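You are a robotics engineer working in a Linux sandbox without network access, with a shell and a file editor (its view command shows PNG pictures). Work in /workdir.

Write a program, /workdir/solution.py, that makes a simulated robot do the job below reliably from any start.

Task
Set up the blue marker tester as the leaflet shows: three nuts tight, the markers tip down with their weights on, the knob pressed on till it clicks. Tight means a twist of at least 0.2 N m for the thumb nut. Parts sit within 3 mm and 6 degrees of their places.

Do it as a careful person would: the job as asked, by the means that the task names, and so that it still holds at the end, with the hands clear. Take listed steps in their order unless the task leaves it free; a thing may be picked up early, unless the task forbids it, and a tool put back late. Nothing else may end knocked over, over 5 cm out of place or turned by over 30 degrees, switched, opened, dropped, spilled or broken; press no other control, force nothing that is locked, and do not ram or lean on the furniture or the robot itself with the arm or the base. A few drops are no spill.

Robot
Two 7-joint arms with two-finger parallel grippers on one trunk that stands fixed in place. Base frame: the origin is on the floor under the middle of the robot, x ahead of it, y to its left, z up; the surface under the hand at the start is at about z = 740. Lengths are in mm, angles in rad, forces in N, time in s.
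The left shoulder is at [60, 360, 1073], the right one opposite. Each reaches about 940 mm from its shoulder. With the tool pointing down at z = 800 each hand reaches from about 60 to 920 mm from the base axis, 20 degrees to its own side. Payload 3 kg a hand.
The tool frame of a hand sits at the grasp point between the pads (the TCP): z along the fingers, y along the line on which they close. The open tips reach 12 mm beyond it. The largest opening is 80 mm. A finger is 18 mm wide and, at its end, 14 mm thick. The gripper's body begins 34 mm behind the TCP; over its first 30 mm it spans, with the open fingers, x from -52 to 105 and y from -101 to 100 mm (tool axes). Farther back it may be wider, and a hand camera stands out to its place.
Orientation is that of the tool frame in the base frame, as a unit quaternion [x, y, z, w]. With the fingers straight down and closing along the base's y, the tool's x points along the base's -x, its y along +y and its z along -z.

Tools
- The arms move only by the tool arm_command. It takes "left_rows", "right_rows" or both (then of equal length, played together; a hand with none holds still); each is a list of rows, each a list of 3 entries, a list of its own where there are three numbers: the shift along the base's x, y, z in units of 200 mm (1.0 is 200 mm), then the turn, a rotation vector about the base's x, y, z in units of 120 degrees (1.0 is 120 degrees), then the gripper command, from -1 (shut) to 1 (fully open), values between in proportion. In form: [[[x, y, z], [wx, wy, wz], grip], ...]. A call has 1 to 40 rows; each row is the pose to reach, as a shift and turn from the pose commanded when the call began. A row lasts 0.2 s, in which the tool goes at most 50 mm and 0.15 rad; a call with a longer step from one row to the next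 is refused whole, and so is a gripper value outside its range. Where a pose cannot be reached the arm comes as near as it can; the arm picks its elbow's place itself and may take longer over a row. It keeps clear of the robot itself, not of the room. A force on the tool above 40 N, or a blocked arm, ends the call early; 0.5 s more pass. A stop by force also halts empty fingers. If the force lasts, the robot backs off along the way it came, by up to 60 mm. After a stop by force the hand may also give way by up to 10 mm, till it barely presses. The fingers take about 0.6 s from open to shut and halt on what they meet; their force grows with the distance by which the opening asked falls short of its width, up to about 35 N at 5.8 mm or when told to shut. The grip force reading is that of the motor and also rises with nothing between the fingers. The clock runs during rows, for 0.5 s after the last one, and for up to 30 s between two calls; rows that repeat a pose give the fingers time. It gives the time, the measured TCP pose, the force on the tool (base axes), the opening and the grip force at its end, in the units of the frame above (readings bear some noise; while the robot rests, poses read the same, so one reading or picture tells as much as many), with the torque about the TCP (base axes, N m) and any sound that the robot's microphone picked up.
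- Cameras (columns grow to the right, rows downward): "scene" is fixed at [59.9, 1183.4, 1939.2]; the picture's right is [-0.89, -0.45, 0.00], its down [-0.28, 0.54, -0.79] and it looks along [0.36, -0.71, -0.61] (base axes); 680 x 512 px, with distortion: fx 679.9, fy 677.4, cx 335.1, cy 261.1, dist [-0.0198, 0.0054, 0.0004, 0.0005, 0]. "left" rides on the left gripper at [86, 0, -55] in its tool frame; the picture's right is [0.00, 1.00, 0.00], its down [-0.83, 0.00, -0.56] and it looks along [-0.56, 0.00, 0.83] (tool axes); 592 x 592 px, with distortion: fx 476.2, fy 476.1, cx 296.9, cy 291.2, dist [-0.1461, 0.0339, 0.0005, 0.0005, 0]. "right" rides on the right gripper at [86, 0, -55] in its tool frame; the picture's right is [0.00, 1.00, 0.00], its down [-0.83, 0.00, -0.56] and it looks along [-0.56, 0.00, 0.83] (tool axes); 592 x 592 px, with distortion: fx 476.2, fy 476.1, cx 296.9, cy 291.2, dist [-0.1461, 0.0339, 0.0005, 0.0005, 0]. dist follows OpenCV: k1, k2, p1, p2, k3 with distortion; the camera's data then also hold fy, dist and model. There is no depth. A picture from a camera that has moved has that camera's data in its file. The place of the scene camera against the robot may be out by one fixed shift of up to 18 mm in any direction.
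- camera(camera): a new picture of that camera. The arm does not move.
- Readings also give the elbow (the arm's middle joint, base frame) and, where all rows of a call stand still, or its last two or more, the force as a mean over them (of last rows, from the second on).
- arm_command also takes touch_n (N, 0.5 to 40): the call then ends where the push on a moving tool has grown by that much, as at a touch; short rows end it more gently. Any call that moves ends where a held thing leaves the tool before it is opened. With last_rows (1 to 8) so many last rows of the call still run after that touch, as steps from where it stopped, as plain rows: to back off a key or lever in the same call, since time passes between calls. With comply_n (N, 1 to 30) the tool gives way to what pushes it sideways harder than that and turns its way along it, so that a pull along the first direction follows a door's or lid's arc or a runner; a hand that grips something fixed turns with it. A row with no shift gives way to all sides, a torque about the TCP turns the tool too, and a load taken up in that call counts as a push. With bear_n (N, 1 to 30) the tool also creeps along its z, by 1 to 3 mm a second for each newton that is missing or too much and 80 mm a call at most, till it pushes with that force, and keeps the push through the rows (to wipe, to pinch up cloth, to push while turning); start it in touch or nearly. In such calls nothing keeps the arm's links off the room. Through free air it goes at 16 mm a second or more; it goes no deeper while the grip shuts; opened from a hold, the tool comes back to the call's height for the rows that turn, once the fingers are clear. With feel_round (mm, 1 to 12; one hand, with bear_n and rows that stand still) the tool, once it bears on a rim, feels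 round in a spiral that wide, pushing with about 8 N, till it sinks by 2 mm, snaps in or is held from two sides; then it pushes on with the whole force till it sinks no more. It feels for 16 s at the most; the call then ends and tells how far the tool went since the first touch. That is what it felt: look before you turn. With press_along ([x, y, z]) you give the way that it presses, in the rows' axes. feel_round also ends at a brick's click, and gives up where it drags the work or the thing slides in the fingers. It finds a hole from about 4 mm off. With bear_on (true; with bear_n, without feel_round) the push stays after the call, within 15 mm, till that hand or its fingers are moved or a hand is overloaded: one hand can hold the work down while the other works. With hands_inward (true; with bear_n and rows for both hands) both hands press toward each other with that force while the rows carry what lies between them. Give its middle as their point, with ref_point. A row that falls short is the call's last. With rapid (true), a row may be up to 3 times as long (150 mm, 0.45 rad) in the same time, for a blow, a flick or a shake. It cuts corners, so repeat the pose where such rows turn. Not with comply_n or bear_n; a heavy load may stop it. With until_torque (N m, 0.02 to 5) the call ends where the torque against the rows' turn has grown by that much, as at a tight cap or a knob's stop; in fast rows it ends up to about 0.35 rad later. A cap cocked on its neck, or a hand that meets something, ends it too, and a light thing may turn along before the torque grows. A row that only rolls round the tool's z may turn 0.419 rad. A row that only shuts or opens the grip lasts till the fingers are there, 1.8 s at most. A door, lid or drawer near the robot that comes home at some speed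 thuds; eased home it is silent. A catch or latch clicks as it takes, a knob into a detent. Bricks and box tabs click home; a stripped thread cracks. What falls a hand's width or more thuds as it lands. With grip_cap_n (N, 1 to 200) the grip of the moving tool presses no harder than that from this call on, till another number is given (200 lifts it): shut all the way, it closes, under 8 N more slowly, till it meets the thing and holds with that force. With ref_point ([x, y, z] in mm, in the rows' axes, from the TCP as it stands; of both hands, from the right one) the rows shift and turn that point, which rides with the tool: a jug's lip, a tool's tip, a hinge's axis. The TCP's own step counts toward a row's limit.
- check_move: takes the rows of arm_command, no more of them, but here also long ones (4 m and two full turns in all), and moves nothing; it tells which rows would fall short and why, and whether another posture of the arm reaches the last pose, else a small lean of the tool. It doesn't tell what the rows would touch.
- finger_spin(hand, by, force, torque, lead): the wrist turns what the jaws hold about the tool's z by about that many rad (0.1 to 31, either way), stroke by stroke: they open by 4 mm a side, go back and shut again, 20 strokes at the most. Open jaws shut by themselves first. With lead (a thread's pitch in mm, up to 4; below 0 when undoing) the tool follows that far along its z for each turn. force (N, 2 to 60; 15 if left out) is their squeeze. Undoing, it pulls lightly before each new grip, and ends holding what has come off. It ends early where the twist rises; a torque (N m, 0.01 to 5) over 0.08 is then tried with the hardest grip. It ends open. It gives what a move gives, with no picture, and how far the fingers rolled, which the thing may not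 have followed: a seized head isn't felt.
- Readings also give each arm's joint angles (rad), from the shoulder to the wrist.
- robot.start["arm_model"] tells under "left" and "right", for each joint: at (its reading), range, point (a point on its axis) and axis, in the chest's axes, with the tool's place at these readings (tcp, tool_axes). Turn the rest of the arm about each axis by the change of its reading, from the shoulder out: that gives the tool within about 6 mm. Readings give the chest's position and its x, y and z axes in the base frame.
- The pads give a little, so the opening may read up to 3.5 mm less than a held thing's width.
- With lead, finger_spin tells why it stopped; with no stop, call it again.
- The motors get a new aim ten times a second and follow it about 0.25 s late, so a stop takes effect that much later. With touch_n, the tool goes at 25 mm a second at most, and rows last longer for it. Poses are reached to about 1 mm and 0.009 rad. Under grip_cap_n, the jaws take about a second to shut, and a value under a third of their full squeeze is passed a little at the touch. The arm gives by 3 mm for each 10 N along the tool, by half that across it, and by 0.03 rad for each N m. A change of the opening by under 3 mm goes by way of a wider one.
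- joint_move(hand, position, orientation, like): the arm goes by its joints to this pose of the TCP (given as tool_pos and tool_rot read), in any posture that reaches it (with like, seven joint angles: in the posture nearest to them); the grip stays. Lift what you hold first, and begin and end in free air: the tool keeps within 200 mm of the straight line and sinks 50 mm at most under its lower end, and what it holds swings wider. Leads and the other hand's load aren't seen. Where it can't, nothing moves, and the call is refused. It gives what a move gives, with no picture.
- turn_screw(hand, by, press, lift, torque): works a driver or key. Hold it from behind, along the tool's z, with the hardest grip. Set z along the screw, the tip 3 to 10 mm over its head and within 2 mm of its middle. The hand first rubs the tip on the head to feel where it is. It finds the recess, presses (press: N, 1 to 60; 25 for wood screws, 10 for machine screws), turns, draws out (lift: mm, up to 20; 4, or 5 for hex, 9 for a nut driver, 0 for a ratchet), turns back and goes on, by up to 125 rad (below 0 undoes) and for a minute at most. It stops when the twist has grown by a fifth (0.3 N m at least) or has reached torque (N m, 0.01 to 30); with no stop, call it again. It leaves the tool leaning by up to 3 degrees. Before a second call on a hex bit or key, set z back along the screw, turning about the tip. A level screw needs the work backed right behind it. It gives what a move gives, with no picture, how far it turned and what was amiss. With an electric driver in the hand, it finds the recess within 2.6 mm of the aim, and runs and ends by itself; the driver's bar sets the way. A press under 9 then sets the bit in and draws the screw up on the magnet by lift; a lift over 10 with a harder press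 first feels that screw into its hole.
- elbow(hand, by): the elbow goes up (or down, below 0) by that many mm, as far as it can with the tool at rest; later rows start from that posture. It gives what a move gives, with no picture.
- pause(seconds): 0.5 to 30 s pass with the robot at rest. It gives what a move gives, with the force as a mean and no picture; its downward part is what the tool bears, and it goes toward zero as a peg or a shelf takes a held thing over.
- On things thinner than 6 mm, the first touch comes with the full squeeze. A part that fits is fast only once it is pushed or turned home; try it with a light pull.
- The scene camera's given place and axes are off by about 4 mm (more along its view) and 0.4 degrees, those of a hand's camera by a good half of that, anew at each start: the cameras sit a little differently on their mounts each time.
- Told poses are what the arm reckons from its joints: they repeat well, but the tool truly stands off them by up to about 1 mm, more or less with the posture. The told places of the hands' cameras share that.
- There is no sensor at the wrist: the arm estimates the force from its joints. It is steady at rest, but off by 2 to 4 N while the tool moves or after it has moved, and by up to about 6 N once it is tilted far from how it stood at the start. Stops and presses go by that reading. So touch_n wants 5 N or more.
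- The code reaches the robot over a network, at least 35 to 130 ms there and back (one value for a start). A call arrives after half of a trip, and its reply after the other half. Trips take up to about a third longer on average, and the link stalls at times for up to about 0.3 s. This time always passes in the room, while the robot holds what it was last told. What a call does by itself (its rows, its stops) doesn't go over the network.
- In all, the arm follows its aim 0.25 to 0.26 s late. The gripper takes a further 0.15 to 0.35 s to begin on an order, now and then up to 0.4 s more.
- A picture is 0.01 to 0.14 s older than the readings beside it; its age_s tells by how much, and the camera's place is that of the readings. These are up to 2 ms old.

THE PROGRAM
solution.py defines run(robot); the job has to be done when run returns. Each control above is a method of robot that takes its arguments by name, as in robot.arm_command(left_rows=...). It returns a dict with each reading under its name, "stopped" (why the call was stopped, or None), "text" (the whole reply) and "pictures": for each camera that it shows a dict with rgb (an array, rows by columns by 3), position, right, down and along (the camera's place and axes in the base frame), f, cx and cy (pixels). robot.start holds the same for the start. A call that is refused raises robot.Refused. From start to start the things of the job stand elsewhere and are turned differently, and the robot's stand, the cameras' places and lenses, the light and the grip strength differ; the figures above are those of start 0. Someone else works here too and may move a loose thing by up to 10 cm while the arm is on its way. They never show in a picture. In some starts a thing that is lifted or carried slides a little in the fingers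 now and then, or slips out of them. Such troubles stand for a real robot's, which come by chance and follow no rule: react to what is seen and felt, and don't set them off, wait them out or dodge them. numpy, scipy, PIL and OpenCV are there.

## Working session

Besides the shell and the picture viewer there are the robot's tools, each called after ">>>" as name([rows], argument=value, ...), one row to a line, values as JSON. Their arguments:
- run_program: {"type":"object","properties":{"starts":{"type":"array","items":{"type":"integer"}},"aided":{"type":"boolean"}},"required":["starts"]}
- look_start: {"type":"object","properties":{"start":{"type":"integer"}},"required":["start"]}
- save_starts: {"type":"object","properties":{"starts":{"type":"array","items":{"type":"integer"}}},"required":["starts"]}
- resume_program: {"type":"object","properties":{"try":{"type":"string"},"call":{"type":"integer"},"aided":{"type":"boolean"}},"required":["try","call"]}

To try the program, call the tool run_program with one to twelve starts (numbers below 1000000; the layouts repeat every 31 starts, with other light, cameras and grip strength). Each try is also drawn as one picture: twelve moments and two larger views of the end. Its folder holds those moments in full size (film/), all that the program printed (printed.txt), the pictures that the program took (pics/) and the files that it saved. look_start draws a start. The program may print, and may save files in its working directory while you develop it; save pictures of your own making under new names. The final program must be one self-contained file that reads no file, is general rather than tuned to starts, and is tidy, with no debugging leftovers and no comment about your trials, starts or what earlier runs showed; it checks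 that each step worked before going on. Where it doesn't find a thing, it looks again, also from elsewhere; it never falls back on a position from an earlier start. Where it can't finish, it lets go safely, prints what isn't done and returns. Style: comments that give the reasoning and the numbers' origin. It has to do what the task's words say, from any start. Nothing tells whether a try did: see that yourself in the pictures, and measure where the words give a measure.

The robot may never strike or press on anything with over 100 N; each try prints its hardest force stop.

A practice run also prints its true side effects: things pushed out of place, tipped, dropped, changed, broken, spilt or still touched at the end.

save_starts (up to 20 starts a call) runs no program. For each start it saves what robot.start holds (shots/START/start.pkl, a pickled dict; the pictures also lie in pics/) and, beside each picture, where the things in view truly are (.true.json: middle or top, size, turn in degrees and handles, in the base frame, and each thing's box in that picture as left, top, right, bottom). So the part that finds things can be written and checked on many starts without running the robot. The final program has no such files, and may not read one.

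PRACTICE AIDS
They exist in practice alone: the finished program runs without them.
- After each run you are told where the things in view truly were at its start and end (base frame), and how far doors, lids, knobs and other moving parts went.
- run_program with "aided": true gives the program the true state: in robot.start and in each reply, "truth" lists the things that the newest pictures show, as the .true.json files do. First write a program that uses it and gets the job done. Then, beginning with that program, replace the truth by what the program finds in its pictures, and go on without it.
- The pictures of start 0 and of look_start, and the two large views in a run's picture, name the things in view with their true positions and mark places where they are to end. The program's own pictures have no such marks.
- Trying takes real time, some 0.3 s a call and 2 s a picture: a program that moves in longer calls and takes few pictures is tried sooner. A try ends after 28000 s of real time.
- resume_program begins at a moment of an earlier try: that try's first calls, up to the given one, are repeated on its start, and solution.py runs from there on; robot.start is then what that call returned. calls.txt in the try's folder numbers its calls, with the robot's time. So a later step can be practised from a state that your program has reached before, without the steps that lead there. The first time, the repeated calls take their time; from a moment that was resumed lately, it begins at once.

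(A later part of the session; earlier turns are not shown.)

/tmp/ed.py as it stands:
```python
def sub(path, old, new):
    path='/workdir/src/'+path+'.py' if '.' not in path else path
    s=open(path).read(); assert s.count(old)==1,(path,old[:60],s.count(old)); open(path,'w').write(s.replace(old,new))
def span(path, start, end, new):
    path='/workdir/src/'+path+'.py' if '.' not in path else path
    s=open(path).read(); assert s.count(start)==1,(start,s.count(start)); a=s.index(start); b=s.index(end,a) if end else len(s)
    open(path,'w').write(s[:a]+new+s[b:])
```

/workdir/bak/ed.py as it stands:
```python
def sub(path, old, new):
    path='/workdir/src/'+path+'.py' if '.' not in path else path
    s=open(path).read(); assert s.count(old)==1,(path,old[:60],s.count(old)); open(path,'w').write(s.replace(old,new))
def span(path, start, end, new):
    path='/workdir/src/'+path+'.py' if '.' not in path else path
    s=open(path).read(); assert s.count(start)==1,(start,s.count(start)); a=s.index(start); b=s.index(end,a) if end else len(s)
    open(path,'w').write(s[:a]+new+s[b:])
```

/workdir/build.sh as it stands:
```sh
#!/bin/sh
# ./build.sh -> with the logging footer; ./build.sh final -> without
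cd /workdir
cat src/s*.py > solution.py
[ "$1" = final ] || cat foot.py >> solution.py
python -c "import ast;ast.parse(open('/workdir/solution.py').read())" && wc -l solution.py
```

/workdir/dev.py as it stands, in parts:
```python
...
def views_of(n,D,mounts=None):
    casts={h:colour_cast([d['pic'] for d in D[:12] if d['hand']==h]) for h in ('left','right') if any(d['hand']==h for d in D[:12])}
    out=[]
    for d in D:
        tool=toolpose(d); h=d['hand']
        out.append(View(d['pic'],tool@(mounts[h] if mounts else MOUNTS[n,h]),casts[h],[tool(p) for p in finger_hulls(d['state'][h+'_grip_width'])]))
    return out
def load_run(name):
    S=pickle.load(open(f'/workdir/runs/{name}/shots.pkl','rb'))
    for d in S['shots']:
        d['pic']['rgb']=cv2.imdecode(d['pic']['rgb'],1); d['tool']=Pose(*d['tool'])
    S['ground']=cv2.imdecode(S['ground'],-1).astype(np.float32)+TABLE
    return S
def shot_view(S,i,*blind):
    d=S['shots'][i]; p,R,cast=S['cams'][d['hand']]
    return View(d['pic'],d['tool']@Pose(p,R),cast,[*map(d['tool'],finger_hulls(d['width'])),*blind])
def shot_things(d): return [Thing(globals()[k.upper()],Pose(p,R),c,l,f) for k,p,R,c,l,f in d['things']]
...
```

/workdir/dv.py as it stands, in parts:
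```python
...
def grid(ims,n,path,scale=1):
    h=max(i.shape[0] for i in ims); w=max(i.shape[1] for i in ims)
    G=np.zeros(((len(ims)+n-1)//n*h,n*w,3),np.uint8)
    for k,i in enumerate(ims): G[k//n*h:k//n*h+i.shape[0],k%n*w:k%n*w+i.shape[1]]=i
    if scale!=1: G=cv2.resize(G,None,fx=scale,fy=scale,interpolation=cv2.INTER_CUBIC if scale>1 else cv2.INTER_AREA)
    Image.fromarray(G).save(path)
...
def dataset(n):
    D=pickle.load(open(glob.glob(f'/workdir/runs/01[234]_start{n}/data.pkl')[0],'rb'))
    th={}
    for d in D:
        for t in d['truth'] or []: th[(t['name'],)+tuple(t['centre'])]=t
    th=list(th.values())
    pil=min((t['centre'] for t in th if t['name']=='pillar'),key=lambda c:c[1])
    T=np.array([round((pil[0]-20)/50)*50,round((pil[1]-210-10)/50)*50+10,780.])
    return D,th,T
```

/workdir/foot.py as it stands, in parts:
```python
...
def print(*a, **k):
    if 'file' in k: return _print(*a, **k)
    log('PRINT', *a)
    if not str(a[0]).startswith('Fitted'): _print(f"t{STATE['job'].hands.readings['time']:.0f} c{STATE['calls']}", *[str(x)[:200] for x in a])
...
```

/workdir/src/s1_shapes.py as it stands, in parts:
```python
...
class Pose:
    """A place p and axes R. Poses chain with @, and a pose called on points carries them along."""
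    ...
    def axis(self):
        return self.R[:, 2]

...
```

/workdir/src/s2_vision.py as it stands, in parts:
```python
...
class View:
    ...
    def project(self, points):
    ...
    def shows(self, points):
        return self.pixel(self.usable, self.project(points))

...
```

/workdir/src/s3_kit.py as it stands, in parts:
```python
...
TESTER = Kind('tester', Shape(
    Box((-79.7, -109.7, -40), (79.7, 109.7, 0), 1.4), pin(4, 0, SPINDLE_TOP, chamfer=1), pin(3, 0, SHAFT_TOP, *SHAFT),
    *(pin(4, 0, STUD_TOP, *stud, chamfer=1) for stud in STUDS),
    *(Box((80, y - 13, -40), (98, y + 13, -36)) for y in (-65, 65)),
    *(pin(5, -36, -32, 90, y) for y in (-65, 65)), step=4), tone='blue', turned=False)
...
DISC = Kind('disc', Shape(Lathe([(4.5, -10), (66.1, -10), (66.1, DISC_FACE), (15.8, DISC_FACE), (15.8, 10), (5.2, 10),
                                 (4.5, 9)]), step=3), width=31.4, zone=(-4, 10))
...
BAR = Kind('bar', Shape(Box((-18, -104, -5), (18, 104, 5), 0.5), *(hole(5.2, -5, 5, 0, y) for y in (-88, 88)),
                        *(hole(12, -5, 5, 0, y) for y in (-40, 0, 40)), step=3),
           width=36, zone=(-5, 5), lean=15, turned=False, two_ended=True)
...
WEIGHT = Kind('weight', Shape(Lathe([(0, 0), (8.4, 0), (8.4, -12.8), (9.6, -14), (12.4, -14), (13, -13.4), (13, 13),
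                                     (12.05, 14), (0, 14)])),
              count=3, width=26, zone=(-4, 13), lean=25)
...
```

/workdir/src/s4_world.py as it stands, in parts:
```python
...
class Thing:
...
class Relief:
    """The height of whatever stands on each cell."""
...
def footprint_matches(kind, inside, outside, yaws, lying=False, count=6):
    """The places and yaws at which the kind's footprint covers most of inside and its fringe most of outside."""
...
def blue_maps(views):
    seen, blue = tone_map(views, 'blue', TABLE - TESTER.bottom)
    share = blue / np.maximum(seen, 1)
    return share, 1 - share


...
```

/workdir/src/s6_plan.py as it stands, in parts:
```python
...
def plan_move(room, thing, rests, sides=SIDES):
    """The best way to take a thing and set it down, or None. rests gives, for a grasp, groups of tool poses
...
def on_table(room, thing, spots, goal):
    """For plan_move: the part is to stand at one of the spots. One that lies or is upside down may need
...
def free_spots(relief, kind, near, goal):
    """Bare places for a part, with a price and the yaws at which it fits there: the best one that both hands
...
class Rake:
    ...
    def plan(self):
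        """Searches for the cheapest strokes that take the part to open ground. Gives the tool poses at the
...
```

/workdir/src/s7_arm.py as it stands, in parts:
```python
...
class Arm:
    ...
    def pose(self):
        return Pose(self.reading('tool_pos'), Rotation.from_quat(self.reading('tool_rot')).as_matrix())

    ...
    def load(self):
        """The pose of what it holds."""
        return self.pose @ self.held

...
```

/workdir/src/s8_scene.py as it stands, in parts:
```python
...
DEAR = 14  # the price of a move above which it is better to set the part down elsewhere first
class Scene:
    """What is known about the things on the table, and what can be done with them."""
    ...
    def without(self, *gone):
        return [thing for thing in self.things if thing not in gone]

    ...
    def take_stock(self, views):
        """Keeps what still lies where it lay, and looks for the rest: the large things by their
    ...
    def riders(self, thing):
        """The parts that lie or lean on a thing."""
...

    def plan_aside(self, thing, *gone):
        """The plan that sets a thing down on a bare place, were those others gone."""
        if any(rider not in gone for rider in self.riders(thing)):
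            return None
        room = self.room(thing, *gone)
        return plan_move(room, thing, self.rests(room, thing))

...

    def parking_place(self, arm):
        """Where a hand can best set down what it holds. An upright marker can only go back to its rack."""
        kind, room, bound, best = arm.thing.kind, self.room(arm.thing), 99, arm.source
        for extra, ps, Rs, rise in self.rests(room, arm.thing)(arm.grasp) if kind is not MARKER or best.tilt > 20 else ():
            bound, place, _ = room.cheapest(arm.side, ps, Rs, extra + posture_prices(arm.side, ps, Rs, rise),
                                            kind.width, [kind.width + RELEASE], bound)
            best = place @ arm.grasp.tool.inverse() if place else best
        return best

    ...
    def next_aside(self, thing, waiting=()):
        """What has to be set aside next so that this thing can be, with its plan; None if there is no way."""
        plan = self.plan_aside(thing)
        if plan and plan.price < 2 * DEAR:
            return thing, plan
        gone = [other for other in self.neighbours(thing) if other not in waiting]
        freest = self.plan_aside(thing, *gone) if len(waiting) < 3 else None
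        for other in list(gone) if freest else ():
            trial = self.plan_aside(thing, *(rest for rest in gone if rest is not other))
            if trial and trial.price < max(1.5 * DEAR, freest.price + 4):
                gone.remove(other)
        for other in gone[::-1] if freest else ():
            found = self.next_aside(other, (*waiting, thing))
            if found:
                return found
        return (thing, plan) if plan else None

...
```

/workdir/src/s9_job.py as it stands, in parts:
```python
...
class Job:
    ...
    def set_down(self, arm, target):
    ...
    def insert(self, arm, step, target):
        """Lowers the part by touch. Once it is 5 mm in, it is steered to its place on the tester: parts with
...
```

```bash
cd /workdir; export OMP_NUM_THREADS=1; ls -la big.pkl worlds.pkl; cat dv.py | head -40; ls runs | tr '\n' ' ' | cut -c1-2500
```

```text
-rw-r--r-- 1 agent agent 49649830 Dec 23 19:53 big.pkl
-rw-r--r-- 1 agent agent 49712647 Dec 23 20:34 worlds.pkl
import numpy as np, cv2, pickle, glob, json
from PIL import Image
def proj(p,X):
    X=np.asarray(X,float); d=X-np.array(p['position'])
    z=d@np.array(p['along']); x=d@np.array(p['right'])/z; y=d@np.array(p['down'])/z
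    k1,k2,p1,p2,k3=p['dist']; r2=x*x+y*y; f=1+k1*r2+k2*r2*r2+k3*r2**3
    xd=x*f+2*p1*x*y+p2*(r2+2*x*x); yd=y*f+p1*(r2+2*y*y)+2*p2*x*y
    return np.stack([p['f']*xd+p['cx'],p['fy']*yd+p['cy']],-1)
def ortho(p,z,x0,x1,y0,y1,s=1.0):
    xs=np.arange(x1,x0,-s); ys=np.arange(y1,y0,-s)
    X=np.stack(np.broadcast_arrays(xs[:,None],ys[None,:],z),-1)
    uv=proj(p,X).astype(np.float32)
    d=X-np.array(p['position']); c=(d@np.array(p['along']))/np.linalg.norm(d,axis=-1)
    uv[c<0.7]=-10
    return cv2.remap(p['rgb'],uv[...,0],uv[...,1],cv2.INTER_LINEAR),uv
def grid(ims,n,path,scale=1):
    h=max(i.shape[0] for i in ims); w=max(i.shape[1] for i in ims)
    G=np.zeros(((len(ims)+n-1)//n*h,n*w,3),np.uint8)
    for k,i in enumerate(ims): G[k//n*h:k//n*h+i.shape[0],k%n*w:k%n*w+i.shape[1]]=i
    if scale!=1: G=cv2.resize(G,None,fx=scale,fy=scale,interpolation=cv2.INTER_CUBIC if scale>1 else cv2.INTER_AREA)
    Image.fromarray(G).save(path)
def loadpic(path):
    p=json.load(open(path.replace('.png','.json'))); p['rgb']=np.array(Image.open(path).convert('RGB'))
    for k in ('position','right','down','along','dist'): p[k]=np.array(p[k],float)
    return p
from scipy.spatial.transform import Rotation as Rot
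def rect(p,o,u,v,ur,vr,s=0.25,gr=10,gain=1.0):
    us=np.arange(ur[0],ur[1],s); vs=np.arange(vr[0],vr[1],s)
    X=np.array(o,float)+us[None,:,None]*np.array(u,float)+vs[:,None,None]*np.array(v,float)
    uv=proj(p,X).astype(np.float32)
    im=cv2.remap(p['rgb'],uv[...,0],uv[...,1],cv2.INTER_CUBIC)
    im=np.clip(im*gain,0,255).astype(np.uint8)
    if gr:
        for a in np.arange(np.ceil(ur[0]/gr)*gr,ur[1],gr):
            c=int(round((a-ur[0])/s)); im[::4,min(c,im.shape[1]-1)]=(255,255,0); cv2.putText(im,f'{a:.0f}',(c+1,10),0,0.35,(255,255,255))
        for a in np.arange(np.ceil(vr[0]/gr)*gr,vr[1],gr):
            c=int(round((a-vr[0])/s)); im[min(c,im.shape[0]-1),::4]=(255,255,0); cv2.putText(im,f'{a:.0f}',(0,c-1),0,0.35,(255,255,255))
    return im
def ray(p,uv):
    K=np.array([[p['f'],0,p['cx']],[0,p['fy'],p['cy']],[0,0,1]])
003_start0 004_start0 004_start13 004_start25 004_start4 005_start0 005_start13 005_start25 005_start4 006_start0 007_start14 008_start14 009_start14 010_start14 011_start14 012_start0 012_start1 012_start2 012_start3 012_start4 012_start5 012_start6 012_start7 013_start10 013_start11 013_start12 013_start13 013_start14 013_start15 013_start16 013_start17 013_start18 013_start19 013_start8 013_start9 014_start20 014_start21 014_start22 014_start23 014_start24 014_start25 014_start26 014_start27 014_start28 014_start29 014_start30 015_start14 016_start14 017_start14 018_start14 019_start14 020_start14 021_start2 022_start2 023_start2 024_start105 024_start2 024_start33 024_start40 024_start64 024_start77 025_start0 025_start11 025_start8 025_start9 026_start0 026_start1 026_start12 026_start14 026_start15 026_start21 026_start24 026_start25 026_start3 026_start30 026_start4 026_start9 027_start3 028_start3 029_start3 030_start3 031_start3 032_start3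 033_start3 034_start3 035_start3 036_start3 037_start12 037_start13 037_start14 037_start16 037_start18 037_start19 037_start22 037_start23 037_start29 037_start4 037_start5 037_start7 
```

```bash
cd /workdir; export OMP_NUM_THREADS=1
cat > /tmp/lf.py <<'E'
import sys; sys.path.insert(0,'/workdir')
from dev import *
ims=[]
for n in range(31):
    f=glob.glob(f'/workdir/runs/01[234]_start{n}/data.pkl')[0]; D=pickle.load(open(f,'rb'))
    ring=[t for t in pickle.load(open(f'/workdir/shots/{n}/start.pkl','rb')).get('truth',[])]
    views=views_of(n,D[:12])
    c=footprint_matches(TESTER,*blue_maps(views[:8]),[0])[0].p; c=np.array([round(c[0]/50)*50,round((c[1]-10)/50)*50+10])
    o=np.array([c[0]+124,c[1],740]); up=np.array([np.sin(np.radians(26)),0,np.cos(np.radians(26))])
    us=np.arange(160,-160,-0.5); vs=np.arange(80,0,-0.5)
    X=o+us[None,:,None]*np.array([0,1,0])+vs[:,None,None]*up
    v=max(views[4:],key=lambda v:v.shows(X[::10,::10]).mean()-np.linalg.norm(v.eye-o)/2000)
    im=cv2.remap(v.rgb,v.project(X).astype(np.float32),None,cv2.INTER_CUBIC); im=(im/np.percentile(im,97)*255).clip(0,255).astype(np.uint8)
    cv2.putText(im,str(n),(3,18),0,0.6,(255,0,0),2); ims.append(im)
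grid(ims,3,'/workdir/v/w1.png')
E
python /tmp/lf.py
```

```text
(no output)
```

View /workdir/v/w1.png

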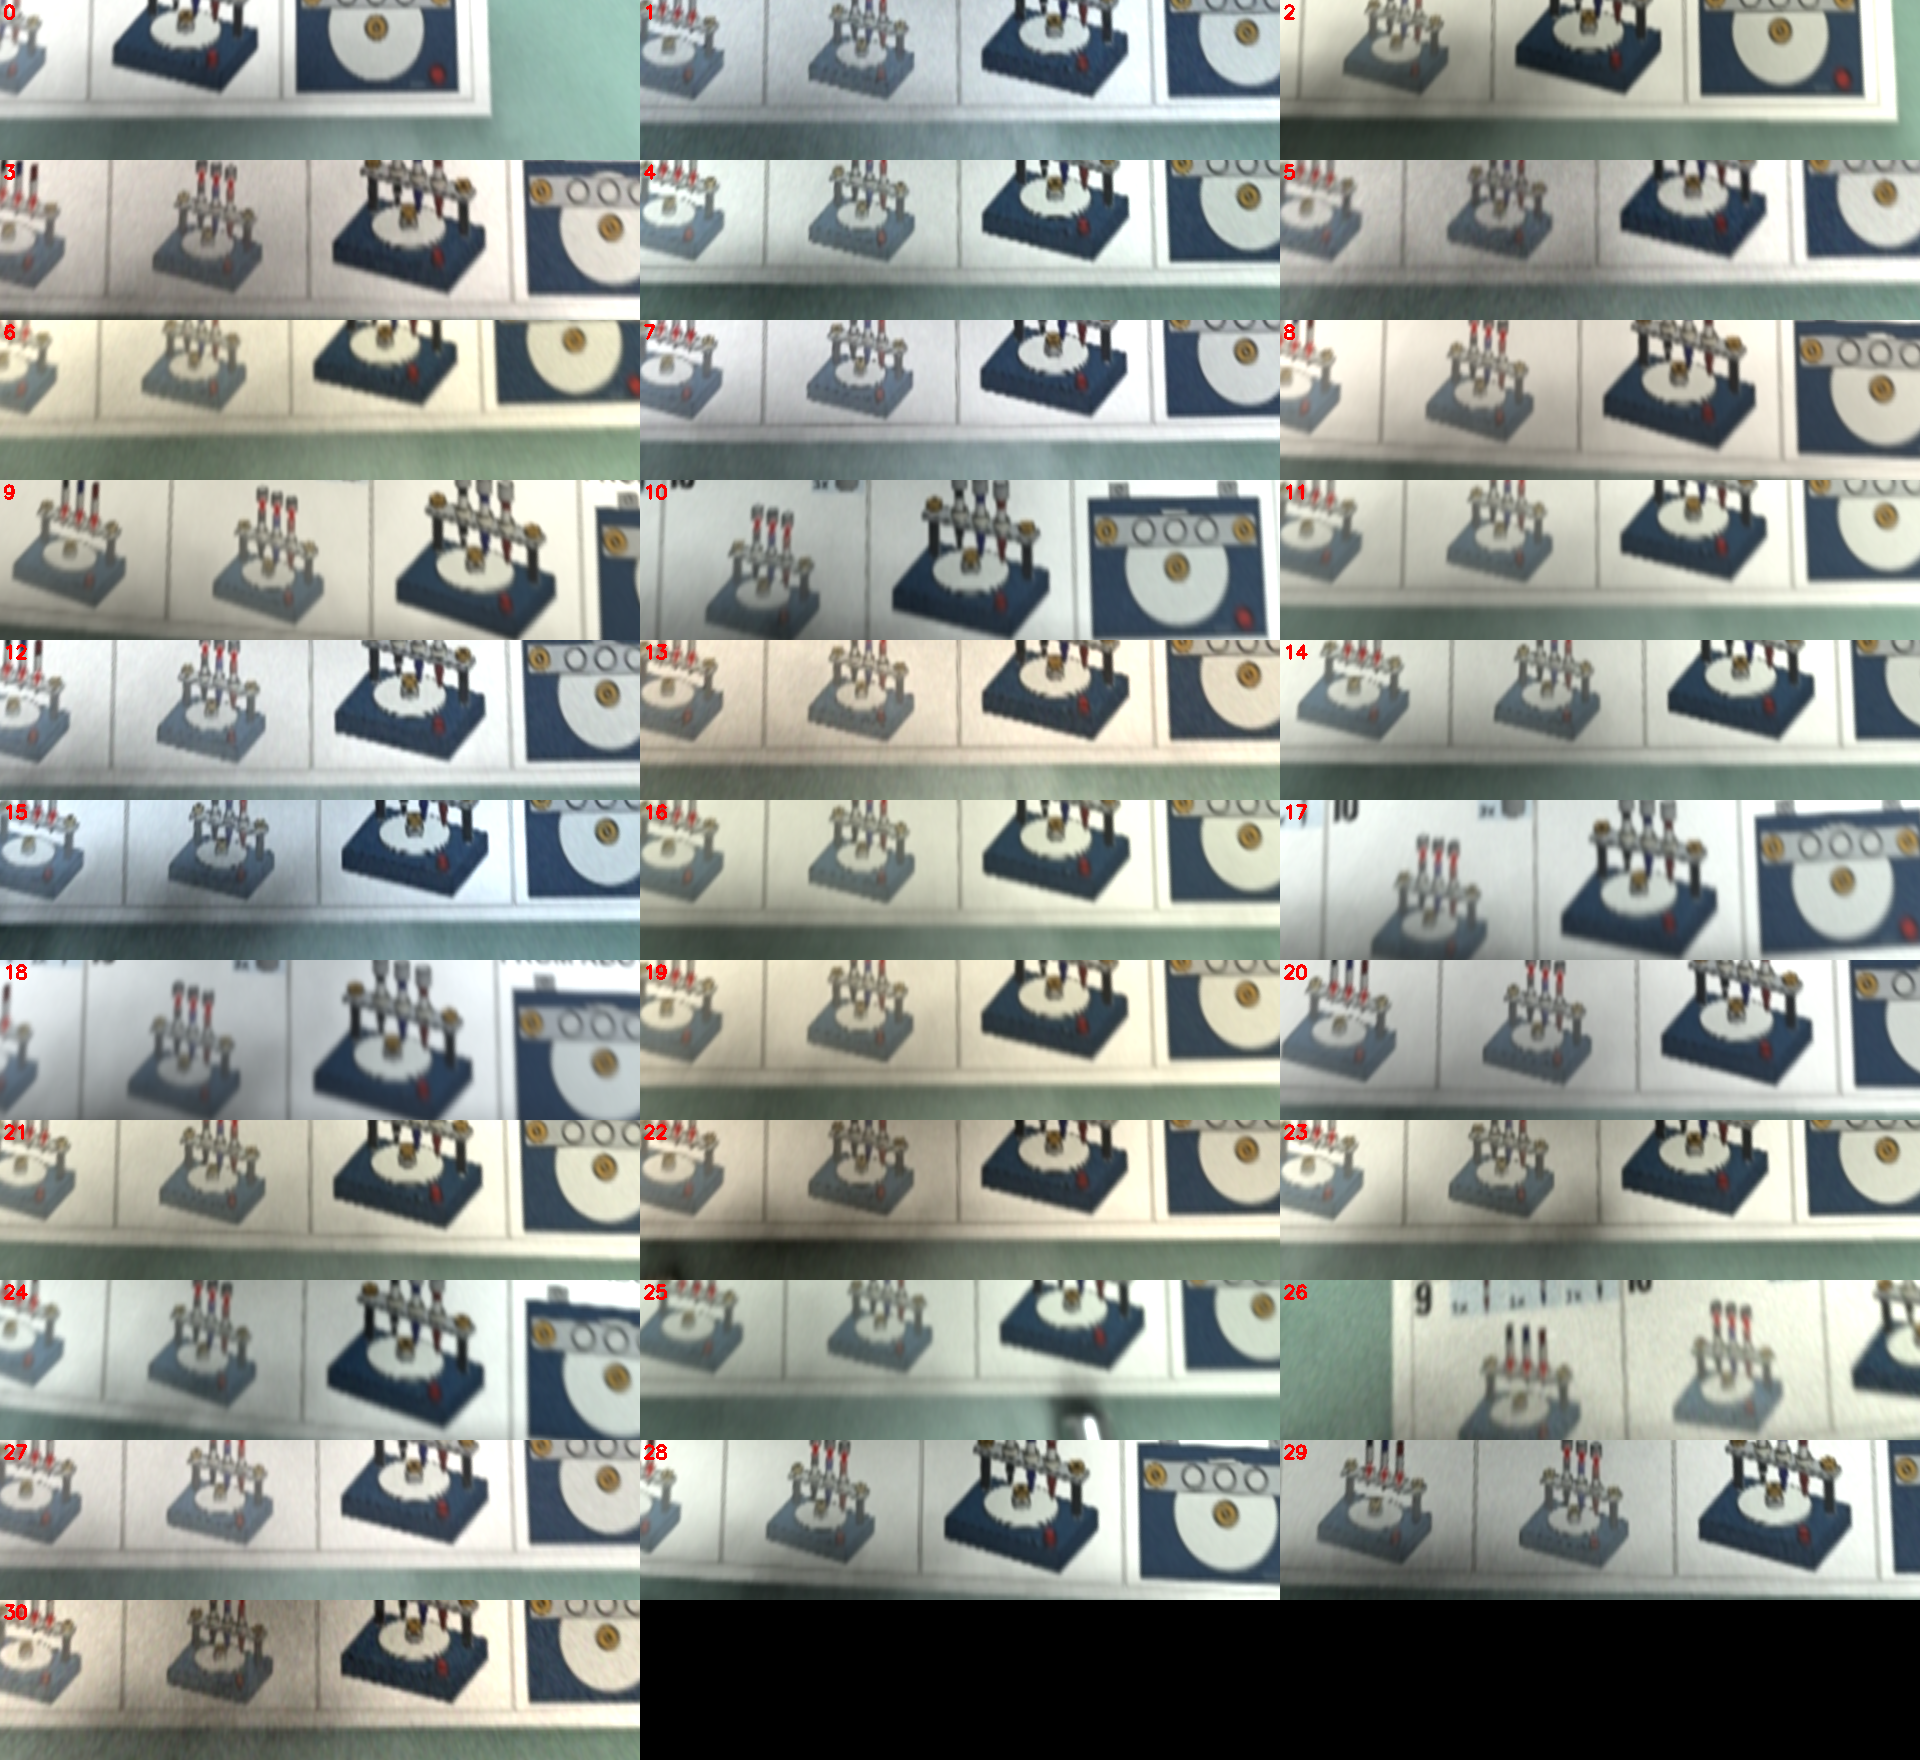

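```bash
cd /workdir; export OMP_NUM_THREADS=1; python - <<'E'
import sys; sys.path.insert(0,'/tmp')
from ed import *
span('s8_scene','    def plan_aside(self, thing, *gone):','    def parking_place','''    def plan_aside(self, thing, *gone, waiting=()):
        """The plan that sets a thing down on a bare place, were those others gone."""
        if any(rider not in gone for rider in self.riders(thing)):
            return None
        room = self.room(thing, *gone)
        return plan_move(room, thing, self.rests(room, thing, waiting))

    def rests(self, room, thing, waiting=()):
        """Round each part that waits for this one to be moved, as much is kept free as the disc would cover."""
        goal = self.tester.pose.p
        relief = Relief(self.ground, self.without(thing) + [Thing(DISC, Pose(other.pose.p)) for other in waiting])
        return on_table(room, thing, free_spots(relief, thing.kind, thing.pose.p, goal), goal)

''')
sub('s8_scene','''        plan = self.plan_aside(thing)
        if plan and plan.price < 2 * DEAR:''','''        plan = self.plan_aside(thing, waiting=waiting)
        if plan and plan.price < 2 * DEAR:''')
E
cat > /tmp/s1.py <<'E'
import sys; sys.path.insert(0,'/workdir')
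from dev import *
for name in sys.argv[1:]:
    S=load_run(name); sc=Scene(); sc.take_stock([shot_view(S,i) for i in range(12)])
    old=shot_things(S['shots'][12]); T=[t for d in S['shots'][:12] for t in d['truth']]
    print(name,sc.tester.pose.p,old[0].pose.p,len(sc.things),len(old),[(t.kind.name,np.round(min(np.linalg.norm(t.pose.p-o.pose.p) for o in old if o.kind is t.kind),1).item(),round(t.pose.tilt)) for t in sc.things if t.kind in (BAR,DISC,WEIGHT)],[t.pose.axis.round(1) for t in sc.things if t.kind is WEIGHT and t.pose.tilt>10],flush=True)
E
python /tmp/s1.py 037_start16 037_start12 037_start7 > /tmp/o1.txt & python /tmp/s1.py 037_start22 037_start18 037_start5 > /tmp/o2.txt; wait; cat /tmp/o1.txt /tmp/o2.txt; cat /tmp/h.py | head -70
```

```text
037_start16 [ 701.28 -190.93  780.  ] [ 701.54 -190.94  780.  ] 20 20 [('disc', 0.2, 0), ('bar', 0.2, 0), ('weight', 0.3, 0), ('weight', 0.3, 0), ('weight', 0.1, 90)] [array([-1. ,  0.1, -0. ])]
037_start12 [749.51 -39.9  780.  ] [749.53 -39.9  780.  ] 20 20 [('disc', 0.1, 0), ('bar', 0.0, 0), ('weight', 0.2, 0), ('weight', 0.1, 0), ('weight', 0.1, 0)] []
037_start7 [700.68 -89.95 780.  ] [700.7  -89.99 780.  ] 20 20 [('disc', 0.1, 0), ('bar', 0.2, 0), ('weight', 0.2, 0), ('weight', 0.0, 0), ('weight', 0.1, 0)] []
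037_start22 [749.41 -88.98 780.  ] [749.12 -88.89 780.  ] 20 20 [('disc', 0.2, 0), ('bar', 0.0, 0), ('weight', 0.1, 0), ('weight', 0.1, 0), ('weight', 0.3, 90)] [array([ 1.,  0., -0.])]
037_start18 [750.02 -89.   780.  ] [749.81 -88.79 780.  ] 20 20 [('disc', 0.1, 0), ('bar', 0.1, 0), ('weight', 0.0, 0), ('weight', 0.1, 0), ('weight', 0.3, 0)] []
037_start5 [ 699.2  -190.97  780.  ] [ 699.17 -189.83  780.  ] 20 20 [('disc', 0.1, 0), ('bar', 0.3, 0), ('weight', 0.1, 0), ('weight', 0.2, 0), ('weight', 0.2, 0)] []
import sys; sys.path.insert(0,'/workdir')
from dev import *
W=pickle.load(open('/workdir/worlds.pkl','rb'))
def world(n):
    sc=Scene(); sc.things=[Thing(globals()[k.upper()],Pose(p,R),c) for k,p,R,c in W[n][0]]; sc.ground=W[n][1]; sc.tester=sc.things[0]; sc.tester.fitted=True
    if n==18:
        t=[t for t in sc.things if t.kind is WEIGHT and t.pose.tilt>80][0]; t.pose=Pose([539,-134,754])
    if n==0: sc.things.append(Thing(MARKER,Pose([819,166,820]),'red'))
    return sc
def one(n):
    n,seed=n if isinstance(n,tuple) else (n,None); rng=np.random.default_rng([n,seed or 0]); when=rng.integers(18) if seed else -1
    sc=world(n); s=[f'{n}:']; t0=time.time(); steps=leaflet()
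    def way(t):
        f=sc.next_aside(t)
        if not f or f[0].kind is MARKER:
            t1=time.time(); r=sc.choose_rake(t,sc.loose(MARKER) or [a.thing for a,b in zip(steps[-6:-3],steps[-3:]) if a.thing and not b.thing])
            if r:
                m,p=r; s.append(f'<{t.kind.name} {t.pose.p[:2].round()} {p.side[0]}{p.grasp.pitch}/{p.price:.0f} {time.time()-t1:.0f}s')
                for k in range(20):
                    a=sc.plan_aside(t)
                    rk=Rake(sc.relief(t,m),p.side,p.grasp.tool.inverse(),t)
                    if a and (a.picking<7 or rk.arrived): break
                    st=rk.plan()
                    if not st: s.append('STUCK'); return False
                    t.pose=at_rest(t.kind,Pose([*st[2],0],t.pose.R)); s.append(f'{st[2][0]:.0f},{st[2][1]:.0f}@{180-st[0].tilt:.0f}')
                s.append(f'{time.time()-t1:.0f}s>'); return True
        if not f: s.append(f'[X {t.kind.name} {t.pose.p.round()} T{t.pose.tilt:.0f}]'); return False
        o,p=f; pose=p.target
        o.pose=at_rest(o.kind,pose); o.moves+=1
        s.append(f'R{o.kind.name}:{p.side[0]}{p.grasp.pitch}/{p.price:.0f}'); return True
    for t in sc.urgent(steps):
        m=t.moves
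        for _ in range(10):
            if t.moves==m and not way(t): break
    s.append(f'|{time.time()-t0:.0f}s|')
    for k,st in enumerate(steps):
        if n==9 and not seed and k==17: t=sc.choose(st)[0]; s.append(f'{t.pose.p}'); t.pose=Pose([950,144,754])
        if k==when and st.kind not in (MARKER,PILLAR):
            t=sc.choose(st)[0]; cl=sc.relief(t).clearance(TABLE+1)
            for _ in range(50):
                q=at_rest(t.kind,t.pose.shifted(about_z(rng.uniform(0,360))[:,0]*rng.uniform(50,100)))
                if cl[cell_of(q(t.kind.shape.skin(4)))].min()>4 and q.p[0]>410: s.append(f'MOVE {t.kind.name} {t.pose.p[:2].round()}>{q.p[:2].round()}'); t.pose=q; break
        for _ in range(14):
            t,p=sc.choose(st)
            if p or not way(t): break
        if p and p.price>9: s.append(f'{st.kind.name}:{p.side[0]}{p.grasp.pitch}/{p.price:.0f}')
        if not p: s.append(f'FAIL {st.title}')
        t.pose=sc.goal(st)
        if st.kind is NUT:
            side,start,deg=plan_strokes(sc.room(t),t.pose); s.append(f'({side and side[0]}{deg:.0f}/{start and 180-start.tilt:.0f})')
        t.fitted=True; st.thing=t
    print(*s,f'{time.time()-t0:.0f}s',flush=True)
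if __name__=='__main__':
    for k in MOVABLE: grasps(k)
    from multiprocessing import Pool
    cv2.setNumThreads(1)
    Pool(2).map(one,[(n,s) for s in range(1,9) for n in range(31)] if sys.argv[1:]==['mc'] else list(map(int,sys.argv[1:])) or range(31),1)
```

```bash
cd /workdir; ./build.sh; cp -r src bak/src_0645
```

```text
2379 solution.py
```

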